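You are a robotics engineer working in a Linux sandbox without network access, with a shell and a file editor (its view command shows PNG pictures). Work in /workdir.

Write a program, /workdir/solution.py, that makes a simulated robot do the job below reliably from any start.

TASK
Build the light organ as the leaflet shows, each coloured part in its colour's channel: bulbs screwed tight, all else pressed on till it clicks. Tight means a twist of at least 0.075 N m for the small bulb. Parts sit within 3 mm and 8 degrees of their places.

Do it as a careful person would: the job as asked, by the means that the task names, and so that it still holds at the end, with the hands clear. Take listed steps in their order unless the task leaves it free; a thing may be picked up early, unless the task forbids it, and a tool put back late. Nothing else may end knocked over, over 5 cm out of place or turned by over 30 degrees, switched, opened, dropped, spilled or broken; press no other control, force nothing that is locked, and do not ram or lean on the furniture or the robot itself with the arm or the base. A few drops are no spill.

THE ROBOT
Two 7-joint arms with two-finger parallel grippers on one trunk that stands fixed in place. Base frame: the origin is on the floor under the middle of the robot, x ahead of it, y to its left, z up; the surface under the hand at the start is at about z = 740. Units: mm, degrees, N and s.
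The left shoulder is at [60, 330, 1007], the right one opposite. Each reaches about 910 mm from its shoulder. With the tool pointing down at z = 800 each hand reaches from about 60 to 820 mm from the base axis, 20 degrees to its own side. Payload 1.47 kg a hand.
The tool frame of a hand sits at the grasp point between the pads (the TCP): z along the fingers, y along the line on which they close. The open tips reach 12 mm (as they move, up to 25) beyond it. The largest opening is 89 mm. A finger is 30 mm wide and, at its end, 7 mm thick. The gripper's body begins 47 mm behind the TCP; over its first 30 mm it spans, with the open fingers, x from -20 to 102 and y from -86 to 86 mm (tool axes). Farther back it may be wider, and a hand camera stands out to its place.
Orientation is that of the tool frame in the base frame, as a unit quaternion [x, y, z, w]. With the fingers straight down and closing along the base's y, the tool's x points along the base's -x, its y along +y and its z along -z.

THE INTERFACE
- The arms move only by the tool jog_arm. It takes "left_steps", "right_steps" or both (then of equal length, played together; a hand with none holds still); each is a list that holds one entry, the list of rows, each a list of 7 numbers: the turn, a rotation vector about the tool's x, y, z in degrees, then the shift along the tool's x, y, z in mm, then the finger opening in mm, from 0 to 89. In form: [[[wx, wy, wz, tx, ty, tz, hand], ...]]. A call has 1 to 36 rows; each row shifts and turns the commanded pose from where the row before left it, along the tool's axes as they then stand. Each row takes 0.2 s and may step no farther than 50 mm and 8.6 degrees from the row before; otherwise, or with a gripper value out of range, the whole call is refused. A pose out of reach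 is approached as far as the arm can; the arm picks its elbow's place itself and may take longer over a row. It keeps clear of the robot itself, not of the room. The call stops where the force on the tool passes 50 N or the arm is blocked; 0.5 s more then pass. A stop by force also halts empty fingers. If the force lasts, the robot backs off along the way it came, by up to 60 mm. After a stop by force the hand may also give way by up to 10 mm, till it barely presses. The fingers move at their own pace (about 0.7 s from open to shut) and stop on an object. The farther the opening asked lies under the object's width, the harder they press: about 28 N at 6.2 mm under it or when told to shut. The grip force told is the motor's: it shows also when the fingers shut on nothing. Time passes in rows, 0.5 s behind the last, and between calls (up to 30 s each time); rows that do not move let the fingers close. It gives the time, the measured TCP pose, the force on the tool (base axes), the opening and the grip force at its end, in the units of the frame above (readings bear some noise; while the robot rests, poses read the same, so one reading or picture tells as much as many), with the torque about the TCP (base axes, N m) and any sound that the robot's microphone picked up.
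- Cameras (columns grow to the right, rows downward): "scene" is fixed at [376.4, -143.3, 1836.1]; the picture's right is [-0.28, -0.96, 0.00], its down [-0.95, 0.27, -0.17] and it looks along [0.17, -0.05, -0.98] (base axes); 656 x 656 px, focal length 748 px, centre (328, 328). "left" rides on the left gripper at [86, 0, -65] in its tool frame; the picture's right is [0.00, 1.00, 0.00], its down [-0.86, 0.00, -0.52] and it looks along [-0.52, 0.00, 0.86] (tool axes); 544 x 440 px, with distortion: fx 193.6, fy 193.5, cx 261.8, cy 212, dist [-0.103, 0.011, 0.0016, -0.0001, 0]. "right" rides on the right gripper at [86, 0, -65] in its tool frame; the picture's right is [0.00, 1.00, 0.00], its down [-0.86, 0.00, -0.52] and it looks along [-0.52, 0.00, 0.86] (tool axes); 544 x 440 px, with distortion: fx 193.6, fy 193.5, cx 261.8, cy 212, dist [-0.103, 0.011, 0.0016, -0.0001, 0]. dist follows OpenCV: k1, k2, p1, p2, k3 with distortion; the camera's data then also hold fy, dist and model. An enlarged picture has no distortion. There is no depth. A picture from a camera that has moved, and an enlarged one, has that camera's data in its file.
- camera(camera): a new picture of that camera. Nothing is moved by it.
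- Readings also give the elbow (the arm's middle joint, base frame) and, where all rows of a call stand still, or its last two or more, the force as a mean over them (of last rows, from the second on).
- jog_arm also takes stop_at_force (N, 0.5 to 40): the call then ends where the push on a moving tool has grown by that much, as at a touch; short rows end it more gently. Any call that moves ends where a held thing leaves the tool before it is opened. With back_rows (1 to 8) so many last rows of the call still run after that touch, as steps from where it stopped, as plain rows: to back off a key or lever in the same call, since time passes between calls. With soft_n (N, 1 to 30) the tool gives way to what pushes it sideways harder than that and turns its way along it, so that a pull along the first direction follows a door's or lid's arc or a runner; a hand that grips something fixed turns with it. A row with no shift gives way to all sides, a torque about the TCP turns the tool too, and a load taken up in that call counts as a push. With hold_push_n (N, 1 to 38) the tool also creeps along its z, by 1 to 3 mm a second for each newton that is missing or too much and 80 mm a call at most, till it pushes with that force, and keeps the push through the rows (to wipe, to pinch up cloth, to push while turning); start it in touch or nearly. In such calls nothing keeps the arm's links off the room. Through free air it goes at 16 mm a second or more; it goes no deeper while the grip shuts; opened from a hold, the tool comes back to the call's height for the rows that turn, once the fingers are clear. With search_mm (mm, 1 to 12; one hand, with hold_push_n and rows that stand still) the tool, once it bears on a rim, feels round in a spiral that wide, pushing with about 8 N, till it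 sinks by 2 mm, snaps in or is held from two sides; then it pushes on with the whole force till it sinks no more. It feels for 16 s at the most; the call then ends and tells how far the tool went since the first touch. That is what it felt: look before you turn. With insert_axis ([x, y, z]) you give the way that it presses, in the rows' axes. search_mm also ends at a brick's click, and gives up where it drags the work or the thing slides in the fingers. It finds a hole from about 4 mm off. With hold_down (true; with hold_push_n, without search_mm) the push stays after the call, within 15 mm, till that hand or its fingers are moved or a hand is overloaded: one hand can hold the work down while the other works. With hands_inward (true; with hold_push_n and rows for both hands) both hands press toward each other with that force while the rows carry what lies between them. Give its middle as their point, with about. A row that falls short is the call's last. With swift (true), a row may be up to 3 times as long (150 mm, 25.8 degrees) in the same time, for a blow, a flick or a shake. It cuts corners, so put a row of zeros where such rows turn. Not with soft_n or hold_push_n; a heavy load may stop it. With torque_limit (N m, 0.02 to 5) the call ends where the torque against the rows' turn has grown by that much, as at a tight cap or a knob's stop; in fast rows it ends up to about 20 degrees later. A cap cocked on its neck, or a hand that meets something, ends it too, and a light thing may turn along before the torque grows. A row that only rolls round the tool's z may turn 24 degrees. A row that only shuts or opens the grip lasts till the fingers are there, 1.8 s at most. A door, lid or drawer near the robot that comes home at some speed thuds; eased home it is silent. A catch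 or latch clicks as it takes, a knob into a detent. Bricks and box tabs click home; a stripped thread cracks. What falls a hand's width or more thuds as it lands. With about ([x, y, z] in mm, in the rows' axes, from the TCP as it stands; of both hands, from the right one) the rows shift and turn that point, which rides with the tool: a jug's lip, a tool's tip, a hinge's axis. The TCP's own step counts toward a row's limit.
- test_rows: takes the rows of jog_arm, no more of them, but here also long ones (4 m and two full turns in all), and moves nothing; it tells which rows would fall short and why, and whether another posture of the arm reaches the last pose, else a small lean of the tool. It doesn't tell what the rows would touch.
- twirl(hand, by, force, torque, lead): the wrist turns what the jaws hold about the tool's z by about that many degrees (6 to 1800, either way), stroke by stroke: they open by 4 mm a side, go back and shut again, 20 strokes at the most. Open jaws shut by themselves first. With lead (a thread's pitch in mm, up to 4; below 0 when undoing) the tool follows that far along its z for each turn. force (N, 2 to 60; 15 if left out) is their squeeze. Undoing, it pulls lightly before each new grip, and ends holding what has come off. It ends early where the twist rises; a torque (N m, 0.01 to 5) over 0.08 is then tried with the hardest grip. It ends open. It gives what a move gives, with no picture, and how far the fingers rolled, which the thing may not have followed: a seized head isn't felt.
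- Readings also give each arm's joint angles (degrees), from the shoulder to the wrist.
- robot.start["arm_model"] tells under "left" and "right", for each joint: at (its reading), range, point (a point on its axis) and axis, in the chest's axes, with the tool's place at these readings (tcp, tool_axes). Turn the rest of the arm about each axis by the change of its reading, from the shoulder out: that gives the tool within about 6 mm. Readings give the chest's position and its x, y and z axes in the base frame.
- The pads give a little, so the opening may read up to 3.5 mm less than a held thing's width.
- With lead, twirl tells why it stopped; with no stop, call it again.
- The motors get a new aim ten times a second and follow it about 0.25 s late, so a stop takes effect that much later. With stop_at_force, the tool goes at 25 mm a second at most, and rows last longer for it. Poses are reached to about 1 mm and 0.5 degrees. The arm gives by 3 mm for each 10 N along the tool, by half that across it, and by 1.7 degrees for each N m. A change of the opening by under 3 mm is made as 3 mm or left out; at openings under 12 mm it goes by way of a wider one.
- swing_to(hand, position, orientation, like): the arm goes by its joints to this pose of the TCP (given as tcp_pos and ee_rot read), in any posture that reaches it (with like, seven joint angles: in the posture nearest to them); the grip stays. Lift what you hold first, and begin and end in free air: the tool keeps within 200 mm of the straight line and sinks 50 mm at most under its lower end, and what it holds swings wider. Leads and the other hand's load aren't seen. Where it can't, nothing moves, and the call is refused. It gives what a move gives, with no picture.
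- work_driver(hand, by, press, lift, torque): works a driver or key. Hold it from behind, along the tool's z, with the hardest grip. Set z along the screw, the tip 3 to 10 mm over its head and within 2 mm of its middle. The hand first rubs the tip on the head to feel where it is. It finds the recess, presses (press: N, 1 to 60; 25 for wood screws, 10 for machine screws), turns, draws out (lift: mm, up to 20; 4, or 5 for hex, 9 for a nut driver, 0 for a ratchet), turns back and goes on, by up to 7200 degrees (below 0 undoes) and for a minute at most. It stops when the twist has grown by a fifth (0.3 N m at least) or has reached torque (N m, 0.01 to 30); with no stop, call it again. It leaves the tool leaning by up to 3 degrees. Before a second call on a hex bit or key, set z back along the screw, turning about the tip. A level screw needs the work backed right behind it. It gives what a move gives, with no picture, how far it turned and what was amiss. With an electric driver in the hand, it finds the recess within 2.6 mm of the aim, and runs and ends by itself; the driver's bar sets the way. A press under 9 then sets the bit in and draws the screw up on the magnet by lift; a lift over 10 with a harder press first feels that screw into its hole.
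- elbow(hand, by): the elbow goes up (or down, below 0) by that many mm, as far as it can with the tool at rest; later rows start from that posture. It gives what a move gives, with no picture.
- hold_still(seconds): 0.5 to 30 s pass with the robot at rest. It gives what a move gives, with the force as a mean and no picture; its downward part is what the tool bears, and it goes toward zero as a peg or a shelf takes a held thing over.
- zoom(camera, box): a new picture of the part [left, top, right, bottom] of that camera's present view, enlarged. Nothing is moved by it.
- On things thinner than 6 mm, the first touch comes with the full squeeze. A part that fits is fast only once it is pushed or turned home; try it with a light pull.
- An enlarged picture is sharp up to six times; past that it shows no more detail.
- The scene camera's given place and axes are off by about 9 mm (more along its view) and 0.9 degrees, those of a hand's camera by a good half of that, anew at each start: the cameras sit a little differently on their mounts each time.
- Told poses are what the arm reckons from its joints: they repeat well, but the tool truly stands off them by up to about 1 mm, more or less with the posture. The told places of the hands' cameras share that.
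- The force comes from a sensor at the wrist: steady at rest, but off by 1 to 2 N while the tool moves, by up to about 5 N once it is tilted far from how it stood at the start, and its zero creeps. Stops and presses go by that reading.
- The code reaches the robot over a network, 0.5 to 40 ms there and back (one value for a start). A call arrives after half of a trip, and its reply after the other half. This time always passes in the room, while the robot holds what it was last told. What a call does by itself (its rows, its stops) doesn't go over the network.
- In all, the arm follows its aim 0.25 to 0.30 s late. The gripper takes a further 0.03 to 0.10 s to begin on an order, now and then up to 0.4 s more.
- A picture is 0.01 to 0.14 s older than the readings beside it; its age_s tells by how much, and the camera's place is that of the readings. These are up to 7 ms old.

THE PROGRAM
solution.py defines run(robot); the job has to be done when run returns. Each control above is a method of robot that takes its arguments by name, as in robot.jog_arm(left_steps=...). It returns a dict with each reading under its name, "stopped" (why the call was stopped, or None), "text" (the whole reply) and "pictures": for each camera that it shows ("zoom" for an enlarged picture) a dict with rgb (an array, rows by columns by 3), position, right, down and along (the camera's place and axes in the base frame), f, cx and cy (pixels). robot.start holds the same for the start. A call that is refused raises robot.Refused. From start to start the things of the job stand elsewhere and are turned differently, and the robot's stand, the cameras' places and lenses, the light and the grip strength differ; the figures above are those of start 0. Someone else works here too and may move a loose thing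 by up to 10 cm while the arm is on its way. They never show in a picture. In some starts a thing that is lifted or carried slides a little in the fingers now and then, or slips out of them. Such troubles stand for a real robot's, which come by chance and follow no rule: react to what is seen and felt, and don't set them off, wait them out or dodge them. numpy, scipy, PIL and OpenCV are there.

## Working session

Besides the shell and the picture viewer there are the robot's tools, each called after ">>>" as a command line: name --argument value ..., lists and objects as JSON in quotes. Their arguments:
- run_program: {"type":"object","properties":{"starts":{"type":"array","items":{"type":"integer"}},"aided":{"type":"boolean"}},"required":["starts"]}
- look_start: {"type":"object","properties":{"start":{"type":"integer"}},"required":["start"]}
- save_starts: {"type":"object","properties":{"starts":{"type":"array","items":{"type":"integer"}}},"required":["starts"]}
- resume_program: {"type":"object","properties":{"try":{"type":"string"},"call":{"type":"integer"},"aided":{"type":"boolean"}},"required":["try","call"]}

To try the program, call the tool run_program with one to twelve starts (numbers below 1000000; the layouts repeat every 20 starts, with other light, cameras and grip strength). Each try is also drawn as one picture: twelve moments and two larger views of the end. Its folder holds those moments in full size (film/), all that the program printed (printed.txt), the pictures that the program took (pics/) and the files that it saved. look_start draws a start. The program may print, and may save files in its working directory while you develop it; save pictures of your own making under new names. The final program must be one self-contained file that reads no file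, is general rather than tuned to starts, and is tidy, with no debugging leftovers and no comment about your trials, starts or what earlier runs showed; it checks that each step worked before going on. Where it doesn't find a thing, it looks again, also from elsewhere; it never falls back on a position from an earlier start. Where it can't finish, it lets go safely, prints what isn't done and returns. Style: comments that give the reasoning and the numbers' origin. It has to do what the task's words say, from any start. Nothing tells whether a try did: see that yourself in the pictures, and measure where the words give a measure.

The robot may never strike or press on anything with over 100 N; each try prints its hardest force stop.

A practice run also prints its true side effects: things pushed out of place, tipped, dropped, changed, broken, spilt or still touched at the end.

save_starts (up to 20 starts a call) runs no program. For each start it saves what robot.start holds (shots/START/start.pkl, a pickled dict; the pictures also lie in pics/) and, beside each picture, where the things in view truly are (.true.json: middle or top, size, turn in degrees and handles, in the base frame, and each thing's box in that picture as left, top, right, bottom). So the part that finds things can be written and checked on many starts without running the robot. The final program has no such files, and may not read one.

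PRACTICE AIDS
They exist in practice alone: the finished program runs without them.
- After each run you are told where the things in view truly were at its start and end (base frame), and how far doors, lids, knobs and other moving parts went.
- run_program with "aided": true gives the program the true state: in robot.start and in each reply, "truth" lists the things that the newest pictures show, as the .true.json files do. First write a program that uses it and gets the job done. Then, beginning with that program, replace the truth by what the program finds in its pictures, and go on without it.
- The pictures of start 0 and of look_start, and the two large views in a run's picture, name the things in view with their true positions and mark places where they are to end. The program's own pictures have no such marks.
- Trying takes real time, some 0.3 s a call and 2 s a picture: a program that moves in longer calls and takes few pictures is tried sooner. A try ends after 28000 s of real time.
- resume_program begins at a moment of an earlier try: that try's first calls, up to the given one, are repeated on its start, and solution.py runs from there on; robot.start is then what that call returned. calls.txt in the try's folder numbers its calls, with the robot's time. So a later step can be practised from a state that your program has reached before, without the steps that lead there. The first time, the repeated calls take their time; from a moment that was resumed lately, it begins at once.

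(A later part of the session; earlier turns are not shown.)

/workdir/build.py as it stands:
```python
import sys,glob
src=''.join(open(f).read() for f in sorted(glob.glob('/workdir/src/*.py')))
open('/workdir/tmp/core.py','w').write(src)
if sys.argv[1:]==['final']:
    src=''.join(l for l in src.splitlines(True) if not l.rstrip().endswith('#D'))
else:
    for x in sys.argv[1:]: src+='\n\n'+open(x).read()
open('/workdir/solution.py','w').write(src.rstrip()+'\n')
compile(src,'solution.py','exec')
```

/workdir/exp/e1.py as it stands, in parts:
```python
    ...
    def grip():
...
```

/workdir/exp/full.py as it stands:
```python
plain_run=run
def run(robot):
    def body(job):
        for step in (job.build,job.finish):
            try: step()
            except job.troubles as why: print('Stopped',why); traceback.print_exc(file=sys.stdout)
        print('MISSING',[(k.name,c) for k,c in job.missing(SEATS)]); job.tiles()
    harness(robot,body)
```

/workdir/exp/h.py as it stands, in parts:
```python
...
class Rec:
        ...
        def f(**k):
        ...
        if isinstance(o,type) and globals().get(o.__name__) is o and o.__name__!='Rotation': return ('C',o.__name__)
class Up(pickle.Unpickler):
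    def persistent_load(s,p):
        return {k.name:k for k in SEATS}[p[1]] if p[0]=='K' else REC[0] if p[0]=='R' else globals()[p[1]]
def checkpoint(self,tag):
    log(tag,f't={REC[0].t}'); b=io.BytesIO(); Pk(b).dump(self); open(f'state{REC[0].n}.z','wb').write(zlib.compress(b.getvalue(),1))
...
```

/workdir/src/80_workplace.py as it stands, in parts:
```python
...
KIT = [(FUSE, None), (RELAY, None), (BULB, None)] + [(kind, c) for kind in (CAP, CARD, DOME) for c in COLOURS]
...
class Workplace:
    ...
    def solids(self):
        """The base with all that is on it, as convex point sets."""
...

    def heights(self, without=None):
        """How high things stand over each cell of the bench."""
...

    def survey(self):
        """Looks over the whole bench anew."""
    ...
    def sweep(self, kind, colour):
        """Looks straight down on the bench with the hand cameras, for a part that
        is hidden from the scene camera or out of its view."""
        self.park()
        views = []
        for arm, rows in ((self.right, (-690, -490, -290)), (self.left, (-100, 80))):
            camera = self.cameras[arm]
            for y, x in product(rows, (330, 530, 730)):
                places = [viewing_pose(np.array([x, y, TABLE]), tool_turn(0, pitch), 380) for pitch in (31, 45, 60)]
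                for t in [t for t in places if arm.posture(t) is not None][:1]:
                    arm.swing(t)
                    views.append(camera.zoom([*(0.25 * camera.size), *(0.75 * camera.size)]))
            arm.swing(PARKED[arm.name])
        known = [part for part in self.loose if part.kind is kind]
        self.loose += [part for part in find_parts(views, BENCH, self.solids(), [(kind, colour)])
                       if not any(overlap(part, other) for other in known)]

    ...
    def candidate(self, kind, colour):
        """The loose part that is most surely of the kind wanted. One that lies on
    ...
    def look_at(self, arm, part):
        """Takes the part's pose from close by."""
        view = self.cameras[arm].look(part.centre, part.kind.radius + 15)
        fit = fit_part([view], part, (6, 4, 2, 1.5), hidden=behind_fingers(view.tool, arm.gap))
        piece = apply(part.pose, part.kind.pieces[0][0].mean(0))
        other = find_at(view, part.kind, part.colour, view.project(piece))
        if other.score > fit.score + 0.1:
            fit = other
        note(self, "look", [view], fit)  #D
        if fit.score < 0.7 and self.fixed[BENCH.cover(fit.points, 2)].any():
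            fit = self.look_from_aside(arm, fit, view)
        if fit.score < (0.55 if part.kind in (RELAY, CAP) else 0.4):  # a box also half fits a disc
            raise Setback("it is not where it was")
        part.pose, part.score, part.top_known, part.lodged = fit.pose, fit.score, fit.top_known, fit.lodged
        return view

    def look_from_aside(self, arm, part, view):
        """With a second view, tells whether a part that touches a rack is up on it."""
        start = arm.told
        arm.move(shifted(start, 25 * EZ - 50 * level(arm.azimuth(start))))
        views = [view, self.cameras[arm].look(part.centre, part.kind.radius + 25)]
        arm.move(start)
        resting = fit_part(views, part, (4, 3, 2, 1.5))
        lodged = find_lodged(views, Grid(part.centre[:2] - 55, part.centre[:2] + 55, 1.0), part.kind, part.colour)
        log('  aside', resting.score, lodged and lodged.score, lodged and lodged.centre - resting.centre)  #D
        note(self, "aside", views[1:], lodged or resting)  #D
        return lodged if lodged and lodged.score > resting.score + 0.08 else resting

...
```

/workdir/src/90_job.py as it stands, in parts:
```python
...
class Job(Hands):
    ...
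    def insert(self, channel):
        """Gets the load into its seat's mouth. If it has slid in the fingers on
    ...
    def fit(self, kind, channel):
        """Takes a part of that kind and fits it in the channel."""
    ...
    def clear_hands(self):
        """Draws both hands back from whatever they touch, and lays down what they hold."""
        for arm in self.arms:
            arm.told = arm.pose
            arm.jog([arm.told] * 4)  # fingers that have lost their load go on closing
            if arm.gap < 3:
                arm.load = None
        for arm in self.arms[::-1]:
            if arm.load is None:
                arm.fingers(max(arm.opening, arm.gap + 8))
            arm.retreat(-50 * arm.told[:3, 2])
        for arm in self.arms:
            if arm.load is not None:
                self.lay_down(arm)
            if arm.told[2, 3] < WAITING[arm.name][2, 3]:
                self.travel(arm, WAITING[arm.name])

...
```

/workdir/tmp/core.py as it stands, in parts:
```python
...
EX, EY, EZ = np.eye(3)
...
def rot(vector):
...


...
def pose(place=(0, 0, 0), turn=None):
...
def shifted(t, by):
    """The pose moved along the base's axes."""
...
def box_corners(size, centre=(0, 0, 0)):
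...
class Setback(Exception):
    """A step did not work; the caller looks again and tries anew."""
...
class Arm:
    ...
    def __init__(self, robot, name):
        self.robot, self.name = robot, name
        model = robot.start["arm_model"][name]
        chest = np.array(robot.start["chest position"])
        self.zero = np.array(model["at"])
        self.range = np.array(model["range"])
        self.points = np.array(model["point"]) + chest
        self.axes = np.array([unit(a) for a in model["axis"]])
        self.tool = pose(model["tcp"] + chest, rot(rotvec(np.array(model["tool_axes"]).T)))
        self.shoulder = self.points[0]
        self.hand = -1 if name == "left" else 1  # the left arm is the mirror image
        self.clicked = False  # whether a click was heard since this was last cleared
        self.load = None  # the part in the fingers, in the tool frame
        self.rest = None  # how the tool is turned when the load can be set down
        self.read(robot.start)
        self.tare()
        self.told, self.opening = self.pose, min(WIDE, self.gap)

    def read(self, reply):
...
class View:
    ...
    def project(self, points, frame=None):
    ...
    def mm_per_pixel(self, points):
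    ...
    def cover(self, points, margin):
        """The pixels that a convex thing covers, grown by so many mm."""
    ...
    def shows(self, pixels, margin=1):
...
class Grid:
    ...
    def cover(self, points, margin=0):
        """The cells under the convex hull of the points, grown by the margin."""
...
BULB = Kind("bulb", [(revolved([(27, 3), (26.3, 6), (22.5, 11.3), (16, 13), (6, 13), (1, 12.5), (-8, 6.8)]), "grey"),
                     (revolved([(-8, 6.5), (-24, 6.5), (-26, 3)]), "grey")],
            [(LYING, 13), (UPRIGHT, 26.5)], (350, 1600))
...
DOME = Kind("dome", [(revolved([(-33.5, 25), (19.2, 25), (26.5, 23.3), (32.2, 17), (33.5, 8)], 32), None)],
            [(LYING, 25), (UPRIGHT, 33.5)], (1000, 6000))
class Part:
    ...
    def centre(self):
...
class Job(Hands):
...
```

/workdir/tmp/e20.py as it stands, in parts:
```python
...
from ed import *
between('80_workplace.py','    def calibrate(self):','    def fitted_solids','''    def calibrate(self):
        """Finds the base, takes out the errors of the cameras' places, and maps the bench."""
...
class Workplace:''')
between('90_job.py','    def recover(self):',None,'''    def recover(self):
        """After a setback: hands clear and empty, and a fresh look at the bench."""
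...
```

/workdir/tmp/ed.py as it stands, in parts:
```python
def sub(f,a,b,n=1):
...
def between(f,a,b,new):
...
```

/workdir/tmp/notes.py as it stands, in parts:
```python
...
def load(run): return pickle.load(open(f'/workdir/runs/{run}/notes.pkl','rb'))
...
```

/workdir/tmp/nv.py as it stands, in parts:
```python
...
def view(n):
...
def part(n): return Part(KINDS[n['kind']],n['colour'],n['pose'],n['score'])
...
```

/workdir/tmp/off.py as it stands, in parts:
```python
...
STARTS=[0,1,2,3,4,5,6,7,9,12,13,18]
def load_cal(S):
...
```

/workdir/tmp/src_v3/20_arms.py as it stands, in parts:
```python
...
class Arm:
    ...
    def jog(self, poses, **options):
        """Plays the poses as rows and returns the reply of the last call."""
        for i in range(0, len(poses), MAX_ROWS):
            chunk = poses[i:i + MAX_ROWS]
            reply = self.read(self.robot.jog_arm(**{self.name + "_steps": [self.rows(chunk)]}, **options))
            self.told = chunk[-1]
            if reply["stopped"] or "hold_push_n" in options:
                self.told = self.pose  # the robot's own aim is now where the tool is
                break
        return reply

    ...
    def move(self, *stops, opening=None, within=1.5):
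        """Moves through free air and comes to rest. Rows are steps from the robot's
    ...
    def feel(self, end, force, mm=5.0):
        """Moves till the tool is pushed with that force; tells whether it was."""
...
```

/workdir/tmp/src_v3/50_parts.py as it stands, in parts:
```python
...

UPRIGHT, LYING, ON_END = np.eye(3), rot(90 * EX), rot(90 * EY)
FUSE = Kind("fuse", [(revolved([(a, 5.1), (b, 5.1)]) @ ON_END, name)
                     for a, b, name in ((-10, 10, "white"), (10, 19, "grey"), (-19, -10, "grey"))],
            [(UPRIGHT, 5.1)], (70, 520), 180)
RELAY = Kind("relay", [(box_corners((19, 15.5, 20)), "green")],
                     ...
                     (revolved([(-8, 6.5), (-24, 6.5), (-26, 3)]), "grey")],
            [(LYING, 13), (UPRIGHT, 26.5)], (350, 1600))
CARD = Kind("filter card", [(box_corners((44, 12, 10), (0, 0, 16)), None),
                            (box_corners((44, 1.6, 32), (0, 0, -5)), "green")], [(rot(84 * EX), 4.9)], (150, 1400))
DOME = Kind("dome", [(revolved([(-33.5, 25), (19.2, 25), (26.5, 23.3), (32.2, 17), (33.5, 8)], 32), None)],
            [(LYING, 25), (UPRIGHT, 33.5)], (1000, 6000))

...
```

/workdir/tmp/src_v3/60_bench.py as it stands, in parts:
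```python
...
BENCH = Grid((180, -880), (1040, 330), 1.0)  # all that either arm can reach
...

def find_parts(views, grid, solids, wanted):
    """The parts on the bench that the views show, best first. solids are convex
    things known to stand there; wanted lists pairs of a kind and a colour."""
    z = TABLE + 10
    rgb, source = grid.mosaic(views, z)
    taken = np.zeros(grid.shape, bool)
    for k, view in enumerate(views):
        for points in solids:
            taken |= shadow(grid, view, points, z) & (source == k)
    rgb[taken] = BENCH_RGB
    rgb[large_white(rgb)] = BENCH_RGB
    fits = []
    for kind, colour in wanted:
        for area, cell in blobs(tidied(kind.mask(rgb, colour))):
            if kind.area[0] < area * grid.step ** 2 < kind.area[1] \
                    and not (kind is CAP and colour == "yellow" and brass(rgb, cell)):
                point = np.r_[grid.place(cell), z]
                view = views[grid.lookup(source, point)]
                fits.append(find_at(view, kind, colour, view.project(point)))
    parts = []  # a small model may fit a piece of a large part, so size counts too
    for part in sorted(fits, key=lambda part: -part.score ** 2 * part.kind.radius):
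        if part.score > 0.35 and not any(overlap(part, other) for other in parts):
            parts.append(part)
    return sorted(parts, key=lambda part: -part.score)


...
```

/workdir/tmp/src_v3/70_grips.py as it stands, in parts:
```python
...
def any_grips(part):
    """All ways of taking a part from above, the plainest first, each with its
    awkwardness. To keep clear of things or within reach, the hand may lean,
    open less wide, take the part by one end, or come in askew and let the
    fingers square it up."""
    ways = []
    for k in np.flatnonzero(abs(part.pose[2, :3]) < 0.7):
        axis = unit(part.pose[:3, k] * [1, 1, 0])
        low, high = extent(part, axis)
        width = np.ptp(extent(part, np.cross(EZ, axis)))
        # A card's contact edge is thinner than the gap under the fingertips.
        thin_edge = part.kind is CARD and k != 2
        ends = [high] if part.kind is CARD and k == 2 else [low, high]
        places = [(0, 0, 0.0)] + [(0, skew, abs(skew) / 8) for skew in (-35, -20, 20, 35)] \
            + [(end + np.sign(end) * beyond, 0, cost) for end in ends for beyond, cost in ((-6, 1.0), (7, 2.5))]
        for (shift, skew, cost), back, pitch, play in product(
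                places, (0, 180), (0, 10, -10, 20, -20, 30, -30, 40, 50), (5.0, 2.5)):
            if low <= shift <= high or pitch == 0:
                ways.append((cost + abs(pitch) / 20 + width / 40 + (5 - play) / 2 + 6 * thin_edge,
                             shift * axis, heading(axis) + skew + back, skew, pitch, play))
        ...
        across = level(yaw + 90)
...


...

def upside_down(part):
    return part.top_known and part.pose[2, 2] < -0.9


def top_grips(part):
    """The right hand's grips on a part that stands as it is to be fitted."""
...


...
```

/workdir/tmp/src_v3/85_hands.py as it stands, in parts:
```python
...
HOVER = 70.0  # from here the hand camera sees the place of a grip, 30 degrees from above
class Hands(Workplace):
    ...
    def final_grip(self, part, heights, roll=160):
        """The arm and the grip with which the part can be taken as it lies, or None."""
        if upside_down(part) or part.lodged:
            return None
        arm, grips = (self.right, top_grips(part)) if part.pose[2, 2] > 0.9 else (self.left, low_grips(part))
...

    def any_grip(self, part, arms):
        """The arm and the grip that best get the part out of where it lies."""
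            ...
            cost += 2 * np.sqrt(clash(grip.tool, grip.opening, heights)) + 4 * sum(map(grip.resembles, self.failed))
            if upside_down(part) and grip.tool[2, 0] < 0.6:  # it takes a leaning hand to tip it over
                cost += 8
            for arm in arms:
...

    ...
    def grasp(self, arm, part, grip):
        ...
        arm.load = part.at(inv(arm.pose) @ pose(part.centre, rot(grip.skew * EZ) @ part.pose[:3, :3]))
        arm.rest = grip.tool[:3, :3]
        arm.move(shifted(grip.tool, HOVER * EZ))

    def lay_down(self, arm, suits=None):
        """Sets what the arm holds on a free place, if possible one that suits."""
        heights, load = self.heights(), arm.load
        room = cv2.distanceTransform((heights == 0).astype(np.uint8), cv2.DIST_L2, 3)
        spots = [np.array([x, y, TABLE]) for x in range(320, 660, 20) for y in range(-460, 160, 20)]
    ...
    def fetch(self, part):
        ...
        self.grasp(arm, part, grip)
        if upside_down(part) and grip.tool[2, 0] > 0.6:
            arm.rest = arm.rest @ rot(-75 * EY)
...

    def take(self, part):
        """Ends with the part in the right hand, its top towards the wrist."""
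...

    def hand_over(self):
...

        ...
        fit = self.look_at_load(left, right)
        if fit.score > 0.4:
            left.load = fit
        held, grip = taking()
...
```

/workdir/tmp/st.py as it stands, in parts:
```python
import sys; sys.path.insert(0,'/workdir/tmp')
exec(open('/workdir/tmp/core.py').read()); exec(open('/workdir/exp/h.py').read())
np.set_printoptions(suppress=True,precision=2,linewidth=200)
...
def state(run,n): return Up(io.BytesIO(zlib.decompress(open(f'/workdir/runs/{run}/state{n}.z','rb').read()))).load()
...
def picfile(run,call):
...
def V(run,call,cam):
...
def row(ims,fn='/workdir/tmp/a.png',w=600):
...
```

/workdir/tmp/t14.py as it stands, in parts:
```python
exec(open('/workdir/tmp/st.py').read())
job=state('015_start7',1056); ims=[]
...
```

View /workdir/runs/016_start16/film.png

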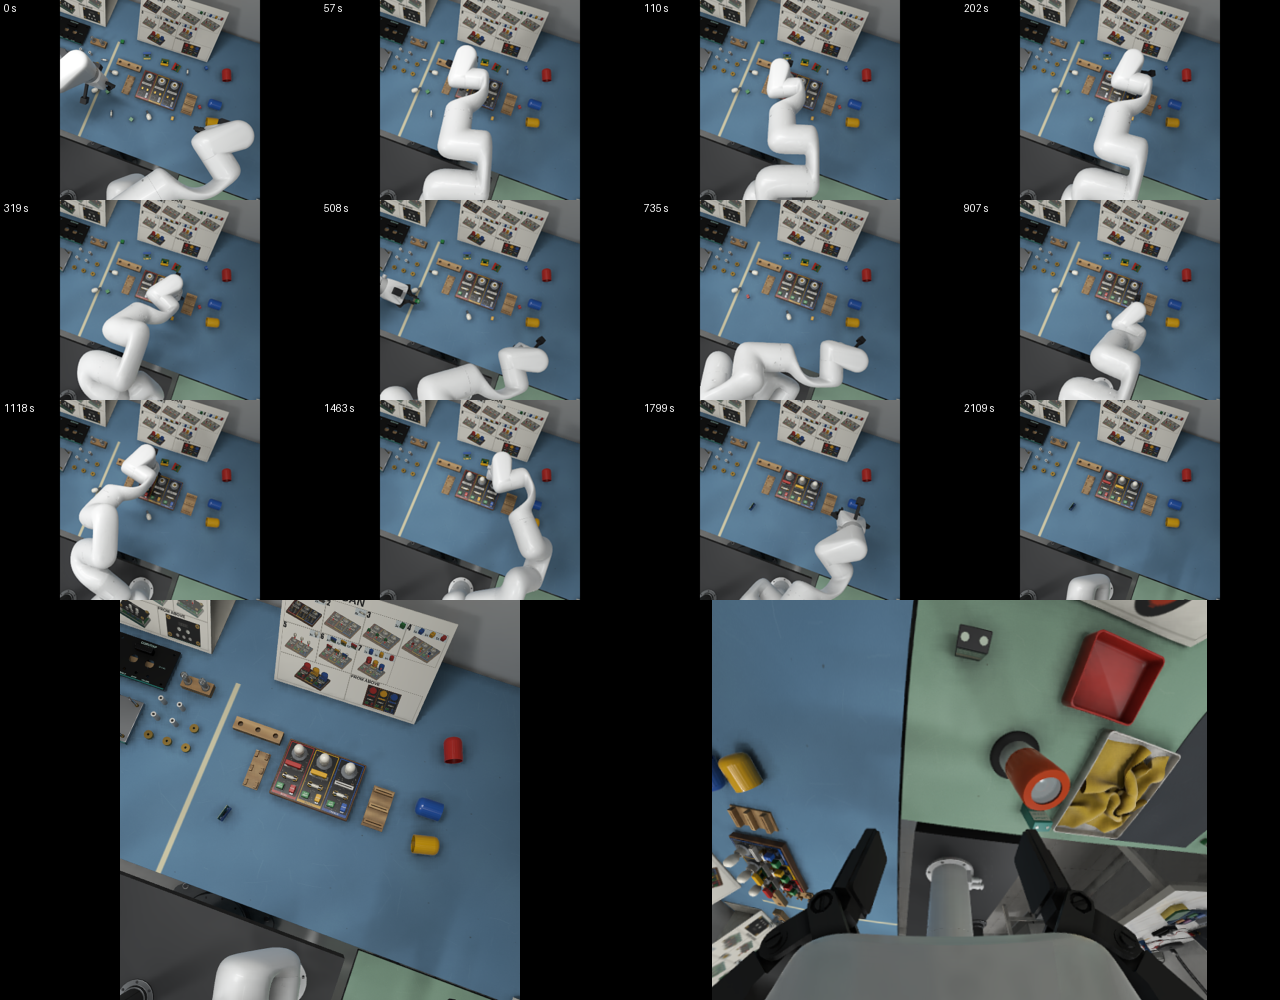

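```bash
cd /workdir && cat > tmp/q1.py <<'EOF'
exec(open('/workdir/tmp/st.py').read())
job=state('016_start16',992)
c=np.array([400,20,750.])
L=open('/workdir/runs/016_start16/calls.txt').read().splitlines()
ims=[]
for l in L:
    w=l.split()
    if w and w[0].isdigit() and 975<=int(w[0])<=1030 and w[-1]=='zoom':
        n=int(w[0]); f=picfile('016_start16',n); d=json.load(open(f.replace('.png','.json')))
        cam=job.scene if d['position'][2]>1500 else job.cameras[job.left] if n>1018 else job.cameras[job.right]
        v=V('016_start16',n,cam); p=v.project(c)
        if v.shows(p,40):
            k=60/v.mm_per_pixel(c); u=np.linspace(-k,k,300); P=np.stack(np.meshgrid(u,u),-1)+p
            ims.append(cv2.remap(v.rgb,P[...,0].astype(np.float32),P[...,1].astype(np.float32),cv2.INTER_CUBIC)*1.3); print(n,np.round(d['position']))
row(ims[:4],w=330)
EOF
python3 tmp/q1.py; sed -n '/cap 0/,/cap 1/p' runs/016_start16/log.txt | cut -c1-170;  sed -n '/cap 2/,/bulb 0/p' runs/016_start19/log.txt | cut -c1-170
```

```text
fader cap 0 t=702.8 @445
  candidates 567,-478:0.88 @445
  marks [([1, -1, 0], 0.13), ([1, 1, 0], 0.15), ([0, 0, 1], 1.03)] @447
  fetch right 10 skew 0 play 5 clash 0 @449
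  [454 jog_arm t=722.4] stopped in row 15 (right hand): the held thing left the tool; the commanded pose is now the measured one
The fader cap of the red channel: the right arm fell short by 2 mm: stopped in row 15 (right hand): the held thing left the tool; the commanded pose is now the measured o
  SETBACK  @454
  survey 1 [-0.5 -0.6 -0.0] @473
fader cap 0 t=740.7 @473
  candidates 451,9:0.86 @473
  marks [([-1, 1, 0], 0.12), ([-1, -1, 0], 0.09), ([0, 0, 1], 0.13)] @475
  marks [([1, -1, 0], 0.08), ([1, 1, 0], 0.09), ([0, 0, 1], 0.06)] @477
  fetch right 40 skew 0 play 5 clash 0 @479
  survey 1 [0.0 -0.0 -0.0] @501
  candidates 423,-17:0.84 @501
  marks [([-1, 1, 0], 0.06), ([0, 0, 1], 0.03), ([1, 1, 0], 0.15)] @503
  marks [([1, -1, 0], 0.1), ([0, 0, 1], 0.03), ([1, 1, 0], 0.09)] @505
  marks [([1, -1, 0], 0.1), ([0, 0, 1], 0.02), ([-1, -1, 0], 0.69)] @507
  load l by r 0.85 [0.7 0.0 -1.0] [0.0 -0.8 -0.0] @519
  load r by l 0.96 [0.2 0.0 -1.6] [0.0 -0.1 0.0] @526
  load r by r 0.94 [-0.3 -0.0 0.3] [0.0 -0.2 -0.0] @527
  board 0.93 [-0.2 0.8 0.0] -0.01 @530
  board 0.74 [-0.3 -0.2 -0.6] -0.02 @533
  load r by r 0.94 [-0.1 -0.0 0.3] [0.1 -0.1 -0.1] @534
   over [0.9 -0.8] 31.77 [0.0 0.0 0.0] @536
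   light [0.7 -1.0] 19.48 [0.9 -0.4 6.6] @540
   held False [0.5 -1.1] 19.47 [0.3 -1.0 2.6] @546
   press 1.1 -> -0.3 at 26.8 True @558
fader cap 1 t=887.6 @563
fader cap 2 t=746.8 @491
  candidates 425,-463:0.89 @491
  marks [([0, 1, 0], 0.03), ([-1, 0, 0], 0.03), ([0, 0, 1], 1.17)] @493
  [500 jog_arm t=770.7] stopped in row 13 (right hand): the held thing left the tool; the commanded pose is now the measured one
  [500 heard] thud
The fader cap of the blue channel: the right arm fell short by 61 mm: stopped in row 13 (right hand): the held thing left the tool; the commanded pose is now the measured
  SETBACK  @500
  survey 1 [-1.0 0.5 -0.0] @520
fader cap 2 t=794.0 @520
  candidates 383,-0:0.93 @520
  marks [([-1, 1, 0], 0.94), ([-1, -1, 0], 0.12), ([0, 0, 1], 0.02)] @522
  load l by r 0.87 [-0.1 -0.0 0.9] [0.0 0.7 0.0] @534
  load r by l 0.96 [-1.6 0.0 -0.4] [0.0 -0.0 -0.0] @542
  load r by r 0.78 [0.5 0.0 1.0] [0.0 0.4 -0.0] @543
  board 1 [-0.8 -0.3 -0.1] -0.09 @547
  board 0.84 [0.2 0.3 -0.2] -0.03 @550
  load r by r 0.52 [0.5 0.0 0.7] [-0.0 0.2 0.0] @551
   over [0.5 -0.8] 31.98 [0.0 0.0 0.0] @552
   light [0.7 0.6] 18.88 [0.5 -0.2 6.5] @558
   held True [0.5 0.8] 17.69 [-2.9 0.2 1.7] @565
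   press -0.25 -> -0.25 at 0 True @570
bulb 0 t=887.6 @572Traceback (most recent call last):
  File "/workdir/tmp/q1.py", line 2, in <module>
    job=state('016_start16',992)
  File "<string>", line 6, in state
AttributeError: Can't get attribute 'Refused' on <module '__main__' from '/workdir/tmp/q1.py'>
```

View /workdir/tmp/a.png

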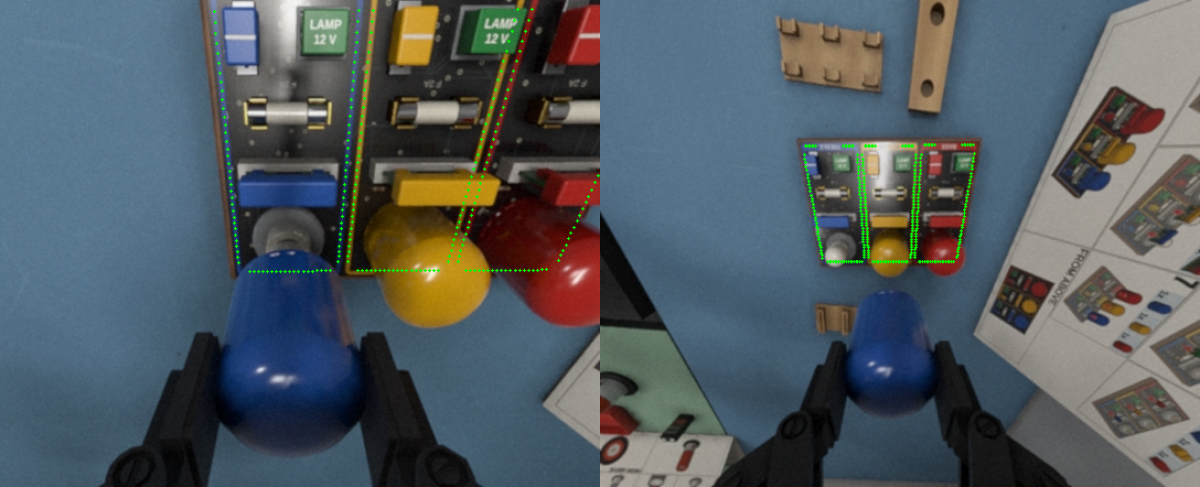

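```bash
cd /workdir && python3 - <<'EOF'
s=open('exp/h.py').read()
s=s.replace("""class Up(pickle.Unpickler):
""","""class Up(pickle.Unpickler):
    def find_class(s,m,n):
        return getattr(REC[0],'Refused',RuntimeError) if n.endswith('Refused') else super().find_class(m,n)
""")
open('exp/h.py','w').write(s)
EOF
python3 tmp/q1.py
```

```text
984 [ 323. -317. 1866.]
1019 [ 331. -101. 1120.]
1021 [ 532. -101. 1120.]
1025 [ 332.   80. 1119.]
1027 [ 532.   79. 1119.]
```

View /workdir/tmp/a.png

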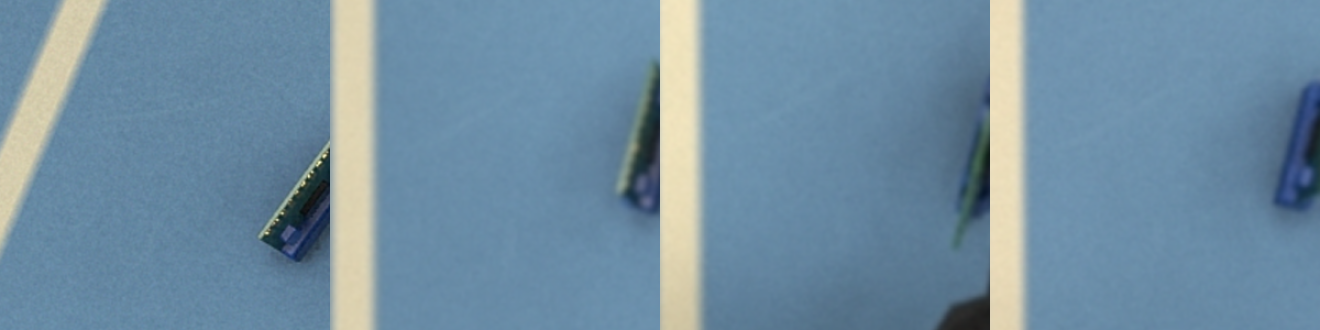

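```bash
cd /workdir && for f in runs/01[3456]_start*/log.txt; do awk -v f=$f '/^(fuse|relay|fader cap|bulb|filter card|dome) [0-2] t=/{cur=$0} /left the tool/&&/^  \[/{print f, "|", cur, "|", substr($0,1,62)} /AGAIN/{print f,"|",cur,"| AGAIN after:",prev} {if($0~/load/)prev=$0}' $f; done | cut -c6-190 | grep -v "bulb.*AGAIN"; echo; grep -h "load" runs/01[56]_start*/log.txt | python3 -c "
import sys,re
n=0
for l in sys.stdin:
    m=re.match(r'\s+load (\w) by (\w) ([\d.]+) \[(.*?)\] \[(.*?)\]',l)
    if not m: continue
    d=[float(x) for x in m[4].split()]; r=[float(x) for x in m[5].split()]
    if m[1]!=m[2] and (max(map(abs,d))>3 or max(map(abs,r))>3): print(l.rstrip())
"
```

```text
014_start2/log.txt | fuse 0 t=114.1 @79 | AGAIN after:   load r by r 0.4 [0.9 0.0 1.1] [0.1 -0.0 -0.1] @103
015_start1/log.txt | filter card 0 t=1214.4 @677 |   [703 jog_arm t=1267.4] stopped in row 4 (left hand): the hel
015_start12/log.txt | fuse 2 t=173.5 @124 | AGAIN after:   load r by r 0.62 [0.9 -0.1 0.9] [0.1 -0.0 -0.2] @152
015_start13/log.txt | filter card 2 t=1446.3 @808 | AGAIN after:   load r by r 0.75 [3.8 -0.6 4.5] [0.3 1.2 -1.0] @849
015_start7/log.txt | filter card 0 t=1306.3 @732 | AGAIN after:   load r by r 0.75 [3.8 -0.3 4.3] [0.0 0.4 -0.6] @773
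015_start8/log.txt | filter card 2 t=1397.6 @790 |   [811 jog_arm t=1440.9] stopped in row 4 (left hand): the hel
016_start14/log.txt | filter card 1 t=1391.8 @754 |   [779 jog_arm t=1445.1] stopped in row 23 (left hand): the he
016_start14/log.txt | filter card 1 t=1464.7 @799 |   [815 jog_arm t=1500.5] stopped in row 11 (right hand): the h
016_start14/log.txt | filter card 2 t=1661.9 @931 |   [943 jog_arm t=1687.0] stopped in row 9 (right hand): the he
016_start14/log.txt | filter card 2 t=1661.9 @931 |   [954 jog_arm t=1708.2] stopped in row 4 (left hand): the hel
016_start15/log.txt | filter card 0 t=1128.1 @632 |   [653 jog_arm t=1169.1] stopped in row 7 (left hand): the hel
016_start16/log.txt | fader cap 0 t=702.8 @445 |   [454 jog_arm t=722.4] stopped in row 15 (right hand): the he
016_start16/log.txt | filter card 1 t=1583.0 @876 | AGAIN after:   load r by r 0.71 [2.5 0.3 3.0] [-0.2 1.8 0.6] @916
016_start16/log.txt | filter card 2 t=1701.8 @949 |   [973 jog_arm t=1753.6] stopped in row 31 (left hand): the he
016_start19/log.txt | fader cap 2 t=746.8 @491 |   [500 jog_arm t=770.7] stopped in row 13 (right hand): the he

  load r by l 0.7 [-0.8 0.0 4.2] [-0.0 -0.1 -0.0] @522
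  load r by l 0.7 [-0.3 0.1 3.4] [-0.0 -0.3 -0.0] @577
  load r by l 0.69 [-0.6 0.1 3.4] [-0.0 -0.3 -0.0] @636
  load l by r 0.87 [-2.2 -0.1 4.2] [-0.0 4.4 -0.0] @170
  load l by r 0.42 [1.0 -0.7 2.1] [0.0 -7.2 0.0] @1011
  load r by l 0.94 [-0.2 0.0 3.1] [0.0 0.0 -0.0] @385
  load r by l 0.71 [-0.3 0.4 6.0] [0.3 0.3 -0.1] @853
  load l by r 0.93 [-3.5 -0.1 1.1] [0.0 1.2 -0.0] @241
  load r by l 0.76 [-0.2 -0.0 3.6] [-0.0 0.4 -0.0] @621
  load l by r 0.83 [-4.4 -0.8 0.7] [0.1 -0.7 0.0] @921
  load r by l 0.98 [0.4 0.1 3.7] [-0.0 -0.1 0.0] @928
  load l by r 0.86 [-4.7 -0.7 1.1] [0.1 -0.1 0.0] @1064
  load r by l 0.98 [-0.1 0.1 4.1] [-0.2 0.2 0.0] @1071
  load l by r 0.97 [-3.2 -0.2 0.9] [-0.0 0.6 0.0] @494
  load r by l 0.7 [-1.0 0.0 4.7] [-0.0 0.8 -0.0] @501
  load l by r 0.98 [-4.7 -0.2 0.9] [-0.0 0.8 0.0] @612
  load r by l 0.67 [-1.7 0.0 5.0] [0.0 1.4 -0.0] @619
  load l by r 0.41 [-1.7 -0.8 3.1] [0.0 -10.4 0.0] @950
  load l by r 0.9 [-0.3 -0.0 -2.4] [-0.0 -12.5 -0.0] @201
  load l by r 0.3 [-5.9 -0.0 -1.6] [-0.0 -2.6 0.0] @259
  load l by r 0.33 [-5.9 -0.0 -2.1] [-0.0 -1.0 -0.0] @316
  load l by r 0.99 [3.1 0.1 -1.1] [-0.0 -1.2 -0.0] @518
  load l by r 0.99 [4.7 0.1 -1.3] [-0.0 -1.6 -0.0] @563
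  load l by r 0.99 [3.9 0.1 -1.7] [-0.0 -1.4 -0.0] @609
  load l by r 0.8 [4.8 0.3 -1.6] [0.0 -1.0 -0.2] @872
  load r by l 0.99 [1.1 0.1 -4.7] [0.0 0.2 0.0] @879
  load l by r 0.46 [3.7 -0.3 0.4] [0.0 -6.6 0.0] @944
  load r by l 0.69 [1.3 0.3 -3.1] [0.4 0.7 -0.0] @951
  load l by r 0.86 [4.8 0.2 -2.0] [0.0 0.1 -0.2] @1008
  load r by l 0.98 [0.9 0.1 -4.3] [-0.1 0.0 0.0] @1015
  load l by r 0.94 [-3.6 -0.1 -0.3] [-0.0 0.6 0.0] @225
  load r by l 0.73 [-0.1 0.0 3.1] [-0.0 0.1 -0.0] @585
  load r by l 0.66 [-1.0 0.1 4.6] [-0.0 0.4 -0.0] @645
  load r by l 0.65 [-0.2 0.1 3.2] [-0.0 -0.2 -0.0] @704
  load r by l 0.81 [-0.4 0.5 5.9] [0.6 -0.7 -0.0] @776
  load l by r 0.73 [-3.9 -0.6 -0.1] [-0.0 3.8 -0.1] @1082
  load r by l 1 [-0.4 -0.0 -3.1] [-0.0 0.7 -0.0] @315
  load l by r 0.96 [3.5 0.1 -0.7] [0.0 -1.2 -0.0] @508
  load l by r 0.43 [-0.1 -0.8 0.3] [-0.0 -4.5 -0.2] @958
  load l by r 0.99 [0.6 -0.0 0.3] [-0.1 5.1 0.0] @317
  load l by r 0.45 [1.3 -0.5 -0.9] [0.0 -11.1 -0.0] @979
  load l by r 0.88 [1.0 0.1 -2.6] [-0.0 -11.4 -0.0] @189
  load l by r 0.44 [1.9 -0.5 -0.6] [0.0 -4.9 -0.1] @957
  load r by l 0.68 [0.0 0.0 3.1] [-0.0 0.2 -0.0] @566
  load l by r 0.86 [-2.1 0.0 -1.8] [0.0 3.5 0.0] @602
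  load l by r 0.42 [-1.2 -0.7 0.4] [-0.0 -8.1 0.0] @965
  load r by l 0.99 [-0.4 0.0 -3.7] [-0.0 -0.1 -0.0] @333
  load l by r 0.99 [3.3 0.1 -0.6] [0.0 -1.6 -0.0] @683
  load r by l 0.86 [-0.2 0.1 4.6] [0.1 -0.0 -0.0] @919
  load l by r 0.94 [2.7 0.1 -2.6] [-0.0 11.4 -0.0] @261
  load l by r 0.42 [1.9 -0.5 0.3] [-0.0 -8.6 0.0] @999
  load l by r 0.95 [2.2 0.0 2.0] [-0.0 5.5 -0.0] @158
  load l by r 0.42 [-1.1 -0.5 0.9] [-0.0 -5.6 -0.1] @1019
  load l by r 0.98 [-3.4 -0.2 0.8] [-0.0 0.2 0.0] @509
  load r by l 0.71 [-1.6 0.0 4.6] [-0.0 0.7 0.0] @516
  load l by r 0.98 [-3.3 -0.2 0.0] [-0.0 0.1 0.0] @566
  load r by l 0.72 [-1.0 0.0 4.2] [-0.0 1.0 -0.0] @573
  load l by r 0.98 [-3.9 -0.2 0.1] [-0.0 0.1 0.0] @623
  load r by l 0.74 [-1.3 0.0 4.8] [-0.0 1.0 0.0] @630
  load r by l 0.98 [-0.4 0.1 3.1] [-0.1 0.1 -0.0] @1028
  load l by r 0.39 [1.0 -0.5 0.6] [-0.0 -8.1 -0.0] @989
  load l by r 0.92 [-4.2 -0.1 0.2] [-0.0 0.7 0.0] @202
  load r by l 0.65 [-0.1 0.1 3.3] [-0.0 0.1 -0.0] @551
  load r by l 0.67 [0.2 0.0 3.3] [-0.0 0.2 -0.0] @613
  load r by l 0.67 [-0.5 0.1 3.7] [-0.0 0.6 -0.0] @674
  load l by r 0.35 [-1.3 -0.5 2.3] [-0.0 -10.6 -0.0] @976
  load l by r 0.76 [-4.4 -0.6 0.9] [-0.0 -0.2 -0.1] @1034
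  load r by l 0.98 [-0.4 0.1 3.7] [-0.0 0.5 -0.0] @1041
```

```bash
cd /workdir && cat > tmp/e21.py <<'EOF'
import sys; sys.path.insert(0,'/workdir/tmp')
from ed import *
f='50_parts.py'
sub(f,"UPRIGHT, LYING, ON_END = np.eye(3), rot(90 * EX), rot(90 * EY)","UPRIGHT, LYING, ON_END, ON_HEAD = np.eye(3), rot(90 * EX), rot(90 * EY), rot(180 * EX)")
sub(f,"[(UPRIGHT, 5.1)], (70, 520), 180)","[(UPRIGHT, 5.1), (ON_END, 19)], (70, 520), 180)")
sub(f,"[(LYING, 13), (UPRIGHT, 26.5)], (350, 1600))","[(LYING, 13), (UPRIGHT, 26.5), (ON_HEAD, 27)], (350, 1600))")
sub(f,'''(box_corners((44, 1.6, 32), (0, 0, -5)), "green")], [(rot(84 * EX), 4.9)], (150, 1400))''','''(box_corners((44, 1.6, 32), (0, 0, -5)), "green")],
            [(rot(84 * EX), 4.9), (ON_HEAD, 21), (ON_END, 22)], (80, 1400))''')
sub(f,"[(LYING, 25), (UPRIGHT, 33.5)], (1000, 6000))","[(LYING, 25), (UPRIGHT, 33.5), (ON_HEAD, 33.5)], (1000, 6000))")
f='60_bench.py'
sub(f,'''def find_parts(views, grid, solids, wanted):
    """The parts on the bench that the views show, best first. solids are convex
    things known to stand there; wanted lists pairs of a kind and a colour."""''','''def find_parts(views, grid, solids, wanted, least=0.35):
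    """The parts on the bench that the views show with at least that score. solids
    are convex things known to stand there; wanted lists pairs of a kind and a colour."""''')
sub(f,"if part.score > 0.35 and not any","if part.score > least and not any")
sub(f,"    return sorted(parts, key=lambda part: -part.score)\n","    return parts\n")
f='70_grips.py'
sub(f,"thin_edge = part.kind is CARD and k != 2","thin_edge = part.kind is CARD and k != 2 and not standing(part)")
between(f,"def upside_down(part):","def top_grips",'''def standing(part):
    """Whether the part stands on its head or on an edge, and has to be tipped over."""
    if part.kind is FUSE:
        return abs(part.pose[2, 0]) > 0.7
    if part.kind is CARD:
        return abs(part.pose[2, 1]) < 0.5
    return part.top_known and part.pose[2, 2] < -0.7


def tips_over(part, grip):
    """Whether the hand leans far enough to lay the part flat by leaning the other way."""
    return grip.tool[2, 0] > 0.6 and (part.kind is not CARD or abs(grip.tool[:3, 1] @ part.pose[:3, 1]) < 0.3)


''')
f='85_hands.py'
sub(f,"if upside_down(part) or part.lodged:\n            return None","if standing(part) or part.lodged:\n            return None")
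sub(f,'''            if upside_down(part) and grip.tool[2, 0] < 0.6:  # it takes a leaning hand to tip it over
                cost += 8''','''            if standing(part) and not tips_over(part, grip):
                cost += 8''')
between(f,"        if upside_down(part) and grip.tool[2, 0] > 0.6:","    def take(",'''        if not part.lodged and not standing(part):
            return self.lay_down(arm, lambda there, heights: not there.top_known or self.final_grip(there, heights, 120))
        if standing(part) and tips_over(part, grip):
            arm.rest = arm.rest @ rot(-75 * EY)
        self.lay_down(arm)
        self.survey()  # it has settled in some way of its own
        return self.candidate(part.kind, part.colour)

''')
sub(f,'''        arm.rest = grip.tool[:3, :3]
        arm.move(shifted(grip.tool, HOVER * EZ))
''','''        arm.rest = grip.tool[:3, :3]
        if part.lodged and arm.feel(shifted(arm.told, 25 * EZ), 5):
            self.failed.append(grip)
            arm.load = None
            raise Setback("the fingers have caught something that is fast")
        arm.move(shifted(grip.tool, HOVER * EZ))
''')
sub(f,'''        if fit.score > 0.4:
            left.load = fit''','''        if fit.score > 0.55:
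            left.load = fit''')
f='20_arms.py'
sub(f,'''            self.told = chunk[-1]
''','''            self.told = chunk[-1]
            if "left the tool" in str(reply["stopped"]) or (self.load is not None and self.gap < 3):
                raise Setback("it has slipped out of the fingers")
''')
f='90_job.py'
sub(f,'''            arm.told = arm.pose
            arm.jog([arm.told] * 4)  # fingers that have lost their load go on closing
            if arm.gap < 3:
                arm.load = None
''','''            load, arm.load, arm.told = arm.load, None, arm.pose
            arm.jog([arm.told] * 4)  # fingers that have lost their load go on closing
            if arm.gap > 3:
                arm.load = load
''')
f='80_workplace.py'
sub(f,'''        """Looks straight down on the bench with the hand cameras, for a part that
        is hidden from the scene camera or out of its view."""''','''        """Looks straight down on the bench with the hand cameras, for a part that is
        hidden from the scene camera. Poor fits count too: it may lie on something."""''')
sub(f,'''        known = [part for part in self.loose if part.kind is kind]
        self.loose += [part for part in find_parts(views, BENCH, self.solids(), [(kind, colour)])
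''','''        known = [part for part in self.loose if part.kind is kind or part.score > 0.55]
        self.loose += [part for part in find_parts(views, BENCH, self.solids(), [(kind, colour)], 0.1)
''')
sub(f,"if fit.score < 0.7 and self.fixed[BENCH.cover(fit.points, 2)].any():","if fit.score < 0.7 and self.heights(part)[BENCH.cover(fit.points, 2 if fit.score > 0.5 else 10)].any():")
sub(f,'"""With a second view, tells whether a part that touches a rack is up on it."""','"""With a second view, tells whether a part that touches something is up on it."""')
EOF
python3 tmp/e21.py && python3 build.py exp/h.py exp/full.py && grep -n upside_down src/*.py; cat > tmp/q2.py <<'EOF'
exec(open('/workdir/tmp/st.py').read())
job=state('016_start16',992)
L=[l.split() for l in open('/workdir/runs/016_start16/calls.txt').read().splitlines()]
zs=[int(w[0]) for w in L if w and w[0].isdigit() and w[-1]=='zoom' and 975<int(w[0])<=992]
print(zs)
tiles=[V('016_start16',n,job.scene) for n in zs[:9]]
t0=time.time(); ps=find_parts(tiles,BENCH,job.solids(),KIT,0.1); print(time.time()-t0)
for p in ps: print(p,p.centre,round(p.score,2),p.pose[2,:3],standing(p))
p=[p for p in ps if p.kind is CARD and p.colour=='blue'][0]; job.loose=ps
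a,g=job.any_grip(p,job.arms); print(a.name,g.tool,g.width,g.skew,tips_over(p,g))
EOF
python3 tmp/q2.py; cd tmp; time python3 t12.py
```

```text
[983, 984, 985, 986, 987, 988, 989, 990, 991, 992]
1.9467222690582275
blue dome [ 604.2  -545.06  765.  ] 0.94 [-0.  1. -0.] False
red dome [ 784.41 -560.11  765.  ] 0.94 [0. 1. 0.] False
yellow dome [ 508.67 -566.7   765.  ] 0.9 [-0.  1. -0.] False
blue filter card [406.68 -35.03 761.  ] 0.56 [ 0.  0. -1.] True
fuse [593.82 192.05 759.  ] 0.37 [-1.  0. -0.] True
fuse [502.7  313.73 745.1 ] 0.36 [ 0. -0.  1.] False
fuse [593.86 247.89 759.  ] 0.35 [-1.  0.  0.] True
fuse [1038.39 -419.58  745.1 ] 0.33 [ 0. -0.  1.] False
fuse [1028.16 -292.57  745.1 ] 0.33 [ 0. -0.  1.] False
fuse [644.07 247.83 759.  ] 0.33 [-1.  0.  0.] True
fuse [644.18 191.98 759.  ] 0.33 [-1.  0. -0.] True
fuse [610.85 307.42 745.1 ] 0.28 [-0.  0.  1.] False
fuse [738.95 175.22 745.1 ] 0.26 [-0.  0.  1.] False
relay [940.87 305.81 749.5 ] 0.26 [-1.  0. -0.] False
fuse [1048.92 -389.44  745.1 ] 0.22 [-0. -0.  1.] False
fuse [733.6  222.78 759.  ] 0.19 [-1. -0.  0.] True
yellow filter card [526.06 241.92 744.9 ] 0.15 [-0.    0.99  0.1 ] False
yellow filter card [552.84 199.67 761.  ] 0.13 [ 0.  0. -1.] True
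yellow filter card [614.34 126.94 762.  ] 0.11 [-1. -0. -0.] True
right [[  0.19   0.97   0.16 405.26]
 [  0.74  -0.25   0.62 -40.42]
 [  0.64   0.    -0.77 776.46]
 [  0.     0.     0.     1.  ]] 44.00003542647494 0 True
0 2.0s
   None relay: (461,-52)0.96 (385,81)0.92 (769,52)0.85 (399,-438)0.65 (702,-200)0.63
   yellow fader cap: (475,-494)0.78 (541,193)0.46
1 2.0s
   None fuse: (397,-384)0.67 (599,-82)0.66 (466,14)0.62 (878,83)0.39 (1045,-596)0.37
   None relay: (457,-229)0.95 (702,-362)0.84 (571,-26)0.77 (188,-634)0.46
   None bulb: (765,-371)0.81 (510,-52)0.79 (737,-19)0.60 (837,103)0.42
   yellow fader cap: (490,-600)0.84 (600,36)0.39 (540,92)0.37
2 2.3s
     GRIP fuse [ 604. -107.  745.] right lean 10 skew 0 clash 9
   None relay: (387,-116)0.94 (768,-206)0.92 (774,76)0.73 (349,-358)0.66
   yellow fader cap: (768,-324)0.84 (542,137)0.40
   yellow filter card: (719,-516)0.67 (534,265)0.37
3 2.2s
     GRIP red fader cap [ 870. -506.  747.] right lean 40 skew -20 clash 0
4 2.1s

5 2.2s
   None fuse: (774,-70)0.66 (546,55)0.63 (713,-29)0.58 (502,327)0.37 (593,194)0.36
   None relay: (407,-106)0.91 (349,-138)0.91 (565,8)0.83 (495,-502)0.61 (718,-427)0.59
6 2.2s
   None relay: (421,-57)0.94 (705,23)0.87 (443,80)0.84 (335,-373)0.62
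7 2.3s
   None relay: (391,-35)0.94 (459,-132)0.92 (592,-15)0.82 (459,-210)0.73 (416,-290)0.72
9 2.1s
   None relay: (736,-62)0.87 (422,-6)0.85 (718,-4)0.79 (680,-150)0.64
12 2.1s

13 2.4s
   None fuse: (451,-110)0.65 (531,-43)0.61 (778,-2)0.57 (1035,-533)0.36
   None relay: (688,-241)0.96 (668,-197)0.95 (353,-101)0.94 (688,-376)0.59
   yellow fader cap: (752,-241)0.78 (542,86)0.37
18 1.8s

real	1m17.108s
user	1m22.685s
sys	0m0.913s
```

```bash
cd /workdir && cat > tmp/t13.py <<'EOF'
from off import *
import core,time
core.log=lambda *a:None
for S in STARTS:
    cams,views,b,truth,arms=load_cal(S)
    tiles=[v for t,v in views if t.startswith('tile')] or [v for t,v in views if v.camera.name=='scene' and t!='sboard']
    j=Job.__new__(Job); j.board=b; j.fitted=[]
    ps=find_parts(tiles,BENCH,j.solids(),KIT)
    out=[]
    for kind,col in KIT:
        c=sorted([p for p in ps if p.kind is kind and p.colour==col and p.centre[0]<900],key=lambda p:-p.score)[:1 if col else 3]
        out+=[f'{p}({p.centre[0]:.0f},{p.centre[1]:.0f},{p.centre[2]:.0f}){p.score:.2f}' for p in c if standing(p) or (kind in (BULB,DOME) and p.pose[2,2]>0.9)]
    print(S,out)
EOF
cd tmp && python3 t13.py
```

```text
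0 ['red filter card(384,-447,761)0.80', 'yellow filter card(707,-184,761)0.69']
1 []
2 ['blue filter card(350,-337,761)0.74']
3 []
4 []
5 ['red filter card(490,-486,761)0.89', 'blue filter card(724,-409,761)0.79']
6 ['blue filter card(318,-381,761)0.80']
7 ['red filter card(339,-444,761)0.85', 'yellow filter card(476,-215,761)0.92', 'blue filter card(406,-304,761)0.92', 'red dome(661,-385,773)0.85']
9 ['fuse(486,111,759)0.56', 'red filter card(683,-131,761)0.78']
12 []
13 ['blue filter card(703,-354,761)0.76', 'blue dome(571,-545,773)0.86']
18 []
```

```bash
cd /workdir && grep -h aside runs/01[56]_start*/log.txt | head -30; cat > tmp/q3.py <<'EOF'
exec(open('/workdir/tmp/st.py').read())
job=state('016_start16',992)
tiles=[V('016_start16',n,job.scene) for n in range(983,992)]
R=list(CARD.rests)
for r in R:
    CARD.rests=[r]
    print([(p.centre,round(p.score,2)) for p in find_parts(tiles,BENCH,job.solids(),[(CARD,'blue')],0.1)])
CARD.rests=R
N=pickle.load(open('/workdir/runs/016_start7/notes.pkl','rb'))
ims=[cv2.imread(f'/workdir/runs/016_start7/n{n["n"]:04d}.jpg')[...,::-1] for n in N if n['kind']=='filter card' and n['tag']=='look']
row(ims[:4],w=300)
EOF
python3 tmp/q3.py
```

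```text
  aside 0.34 0.6 [0.4 -0.1 7.5] @49
[(array([402.22, -52.06, 744.9 ]), np.float64(0.3))]
[(array([406.68, -35.03, 761.  ]), np.float64(0.56))]
[(array([438.44, -42.63, 762.  ]), np.float64(0.13))]
```

View /workdir/tmp/a.png

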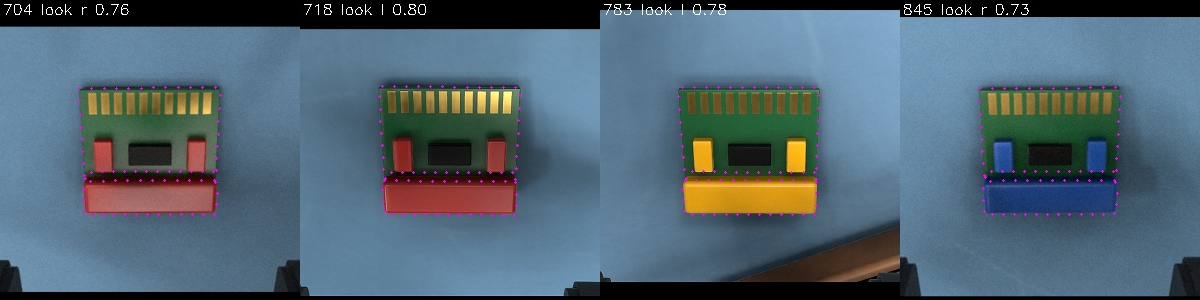

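```bash
cd /workdir && cat > tmp/q4.py <<'EOF'
exec(open('/workdir/tmp/st.py').read())
N=pickle.load(open('/workdir/runs/016_start14/notes.pkl','rb'))
sel=[n for n in N if n['kind']=='filter card' and (n['tag'] in('done',) or n['tag']=='look' and n['cam']=='left')]
print([(n['n'],n['tag'],n['colour']) for n in sel])
ims=[cv2.imread(f'/workdir/runs/016_start14/n{n["n"]:04d}.jpg')[...,::-1] for n in sel]
row(ims,w=160)
EOF
python3 tmp/q4.py; ls start0/pics shots/0/pics; python3 - <<'EOF'
import json
d=json.load(open('/workdir/shots/0/pics/000_scene.true.json'))
print({k:v for k,v in d.items() if k!='things'})
print(d['things'][1]); print(d['things'][3])
EOF
```

```text
[(695, 'look', 'red'), (754, 'done', 'red'), (774, 'look', 'yellow'), (801, 'look', 'yellow'), (875, 'look', 'yellow'), (931, 'done', 'yellow'), (950, 'look', 'blue'), (975, 'look', 'blue'), (1021, 'done', 'blue')]
shots/0/pics:
000_left.json
000_left.png
000_left.true.json
000_right.json
000_right.png
000_right.true.json
000_scene.json
000_scene.png
000_scene.true.json

start0/pics:
000_left.json
000_left.png
000_right.json
000_right.png
000_scene.json
000_scene.png
{'time_s': 0.0}
{'name': 'red filter card', 'centre': [398.0, -439.0, 745.0], 'size': [44.0, 12.0, 42.0], 'yaw': -60.0, 'tilt': 84, 'foot_top_z': [737.0, 753.0], 'box': [514, 376, 557, 418]}
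{'name': 'lamp relay', 'centre': [461.0, -52.0, 748.0], 'size': [19.0, 16.0, 20.0], 'yaw': 87.0, 'tilt': 90, 'foot_top_z': [740.0, 755.0], 'box': [255, 421, 272, 438]}
```

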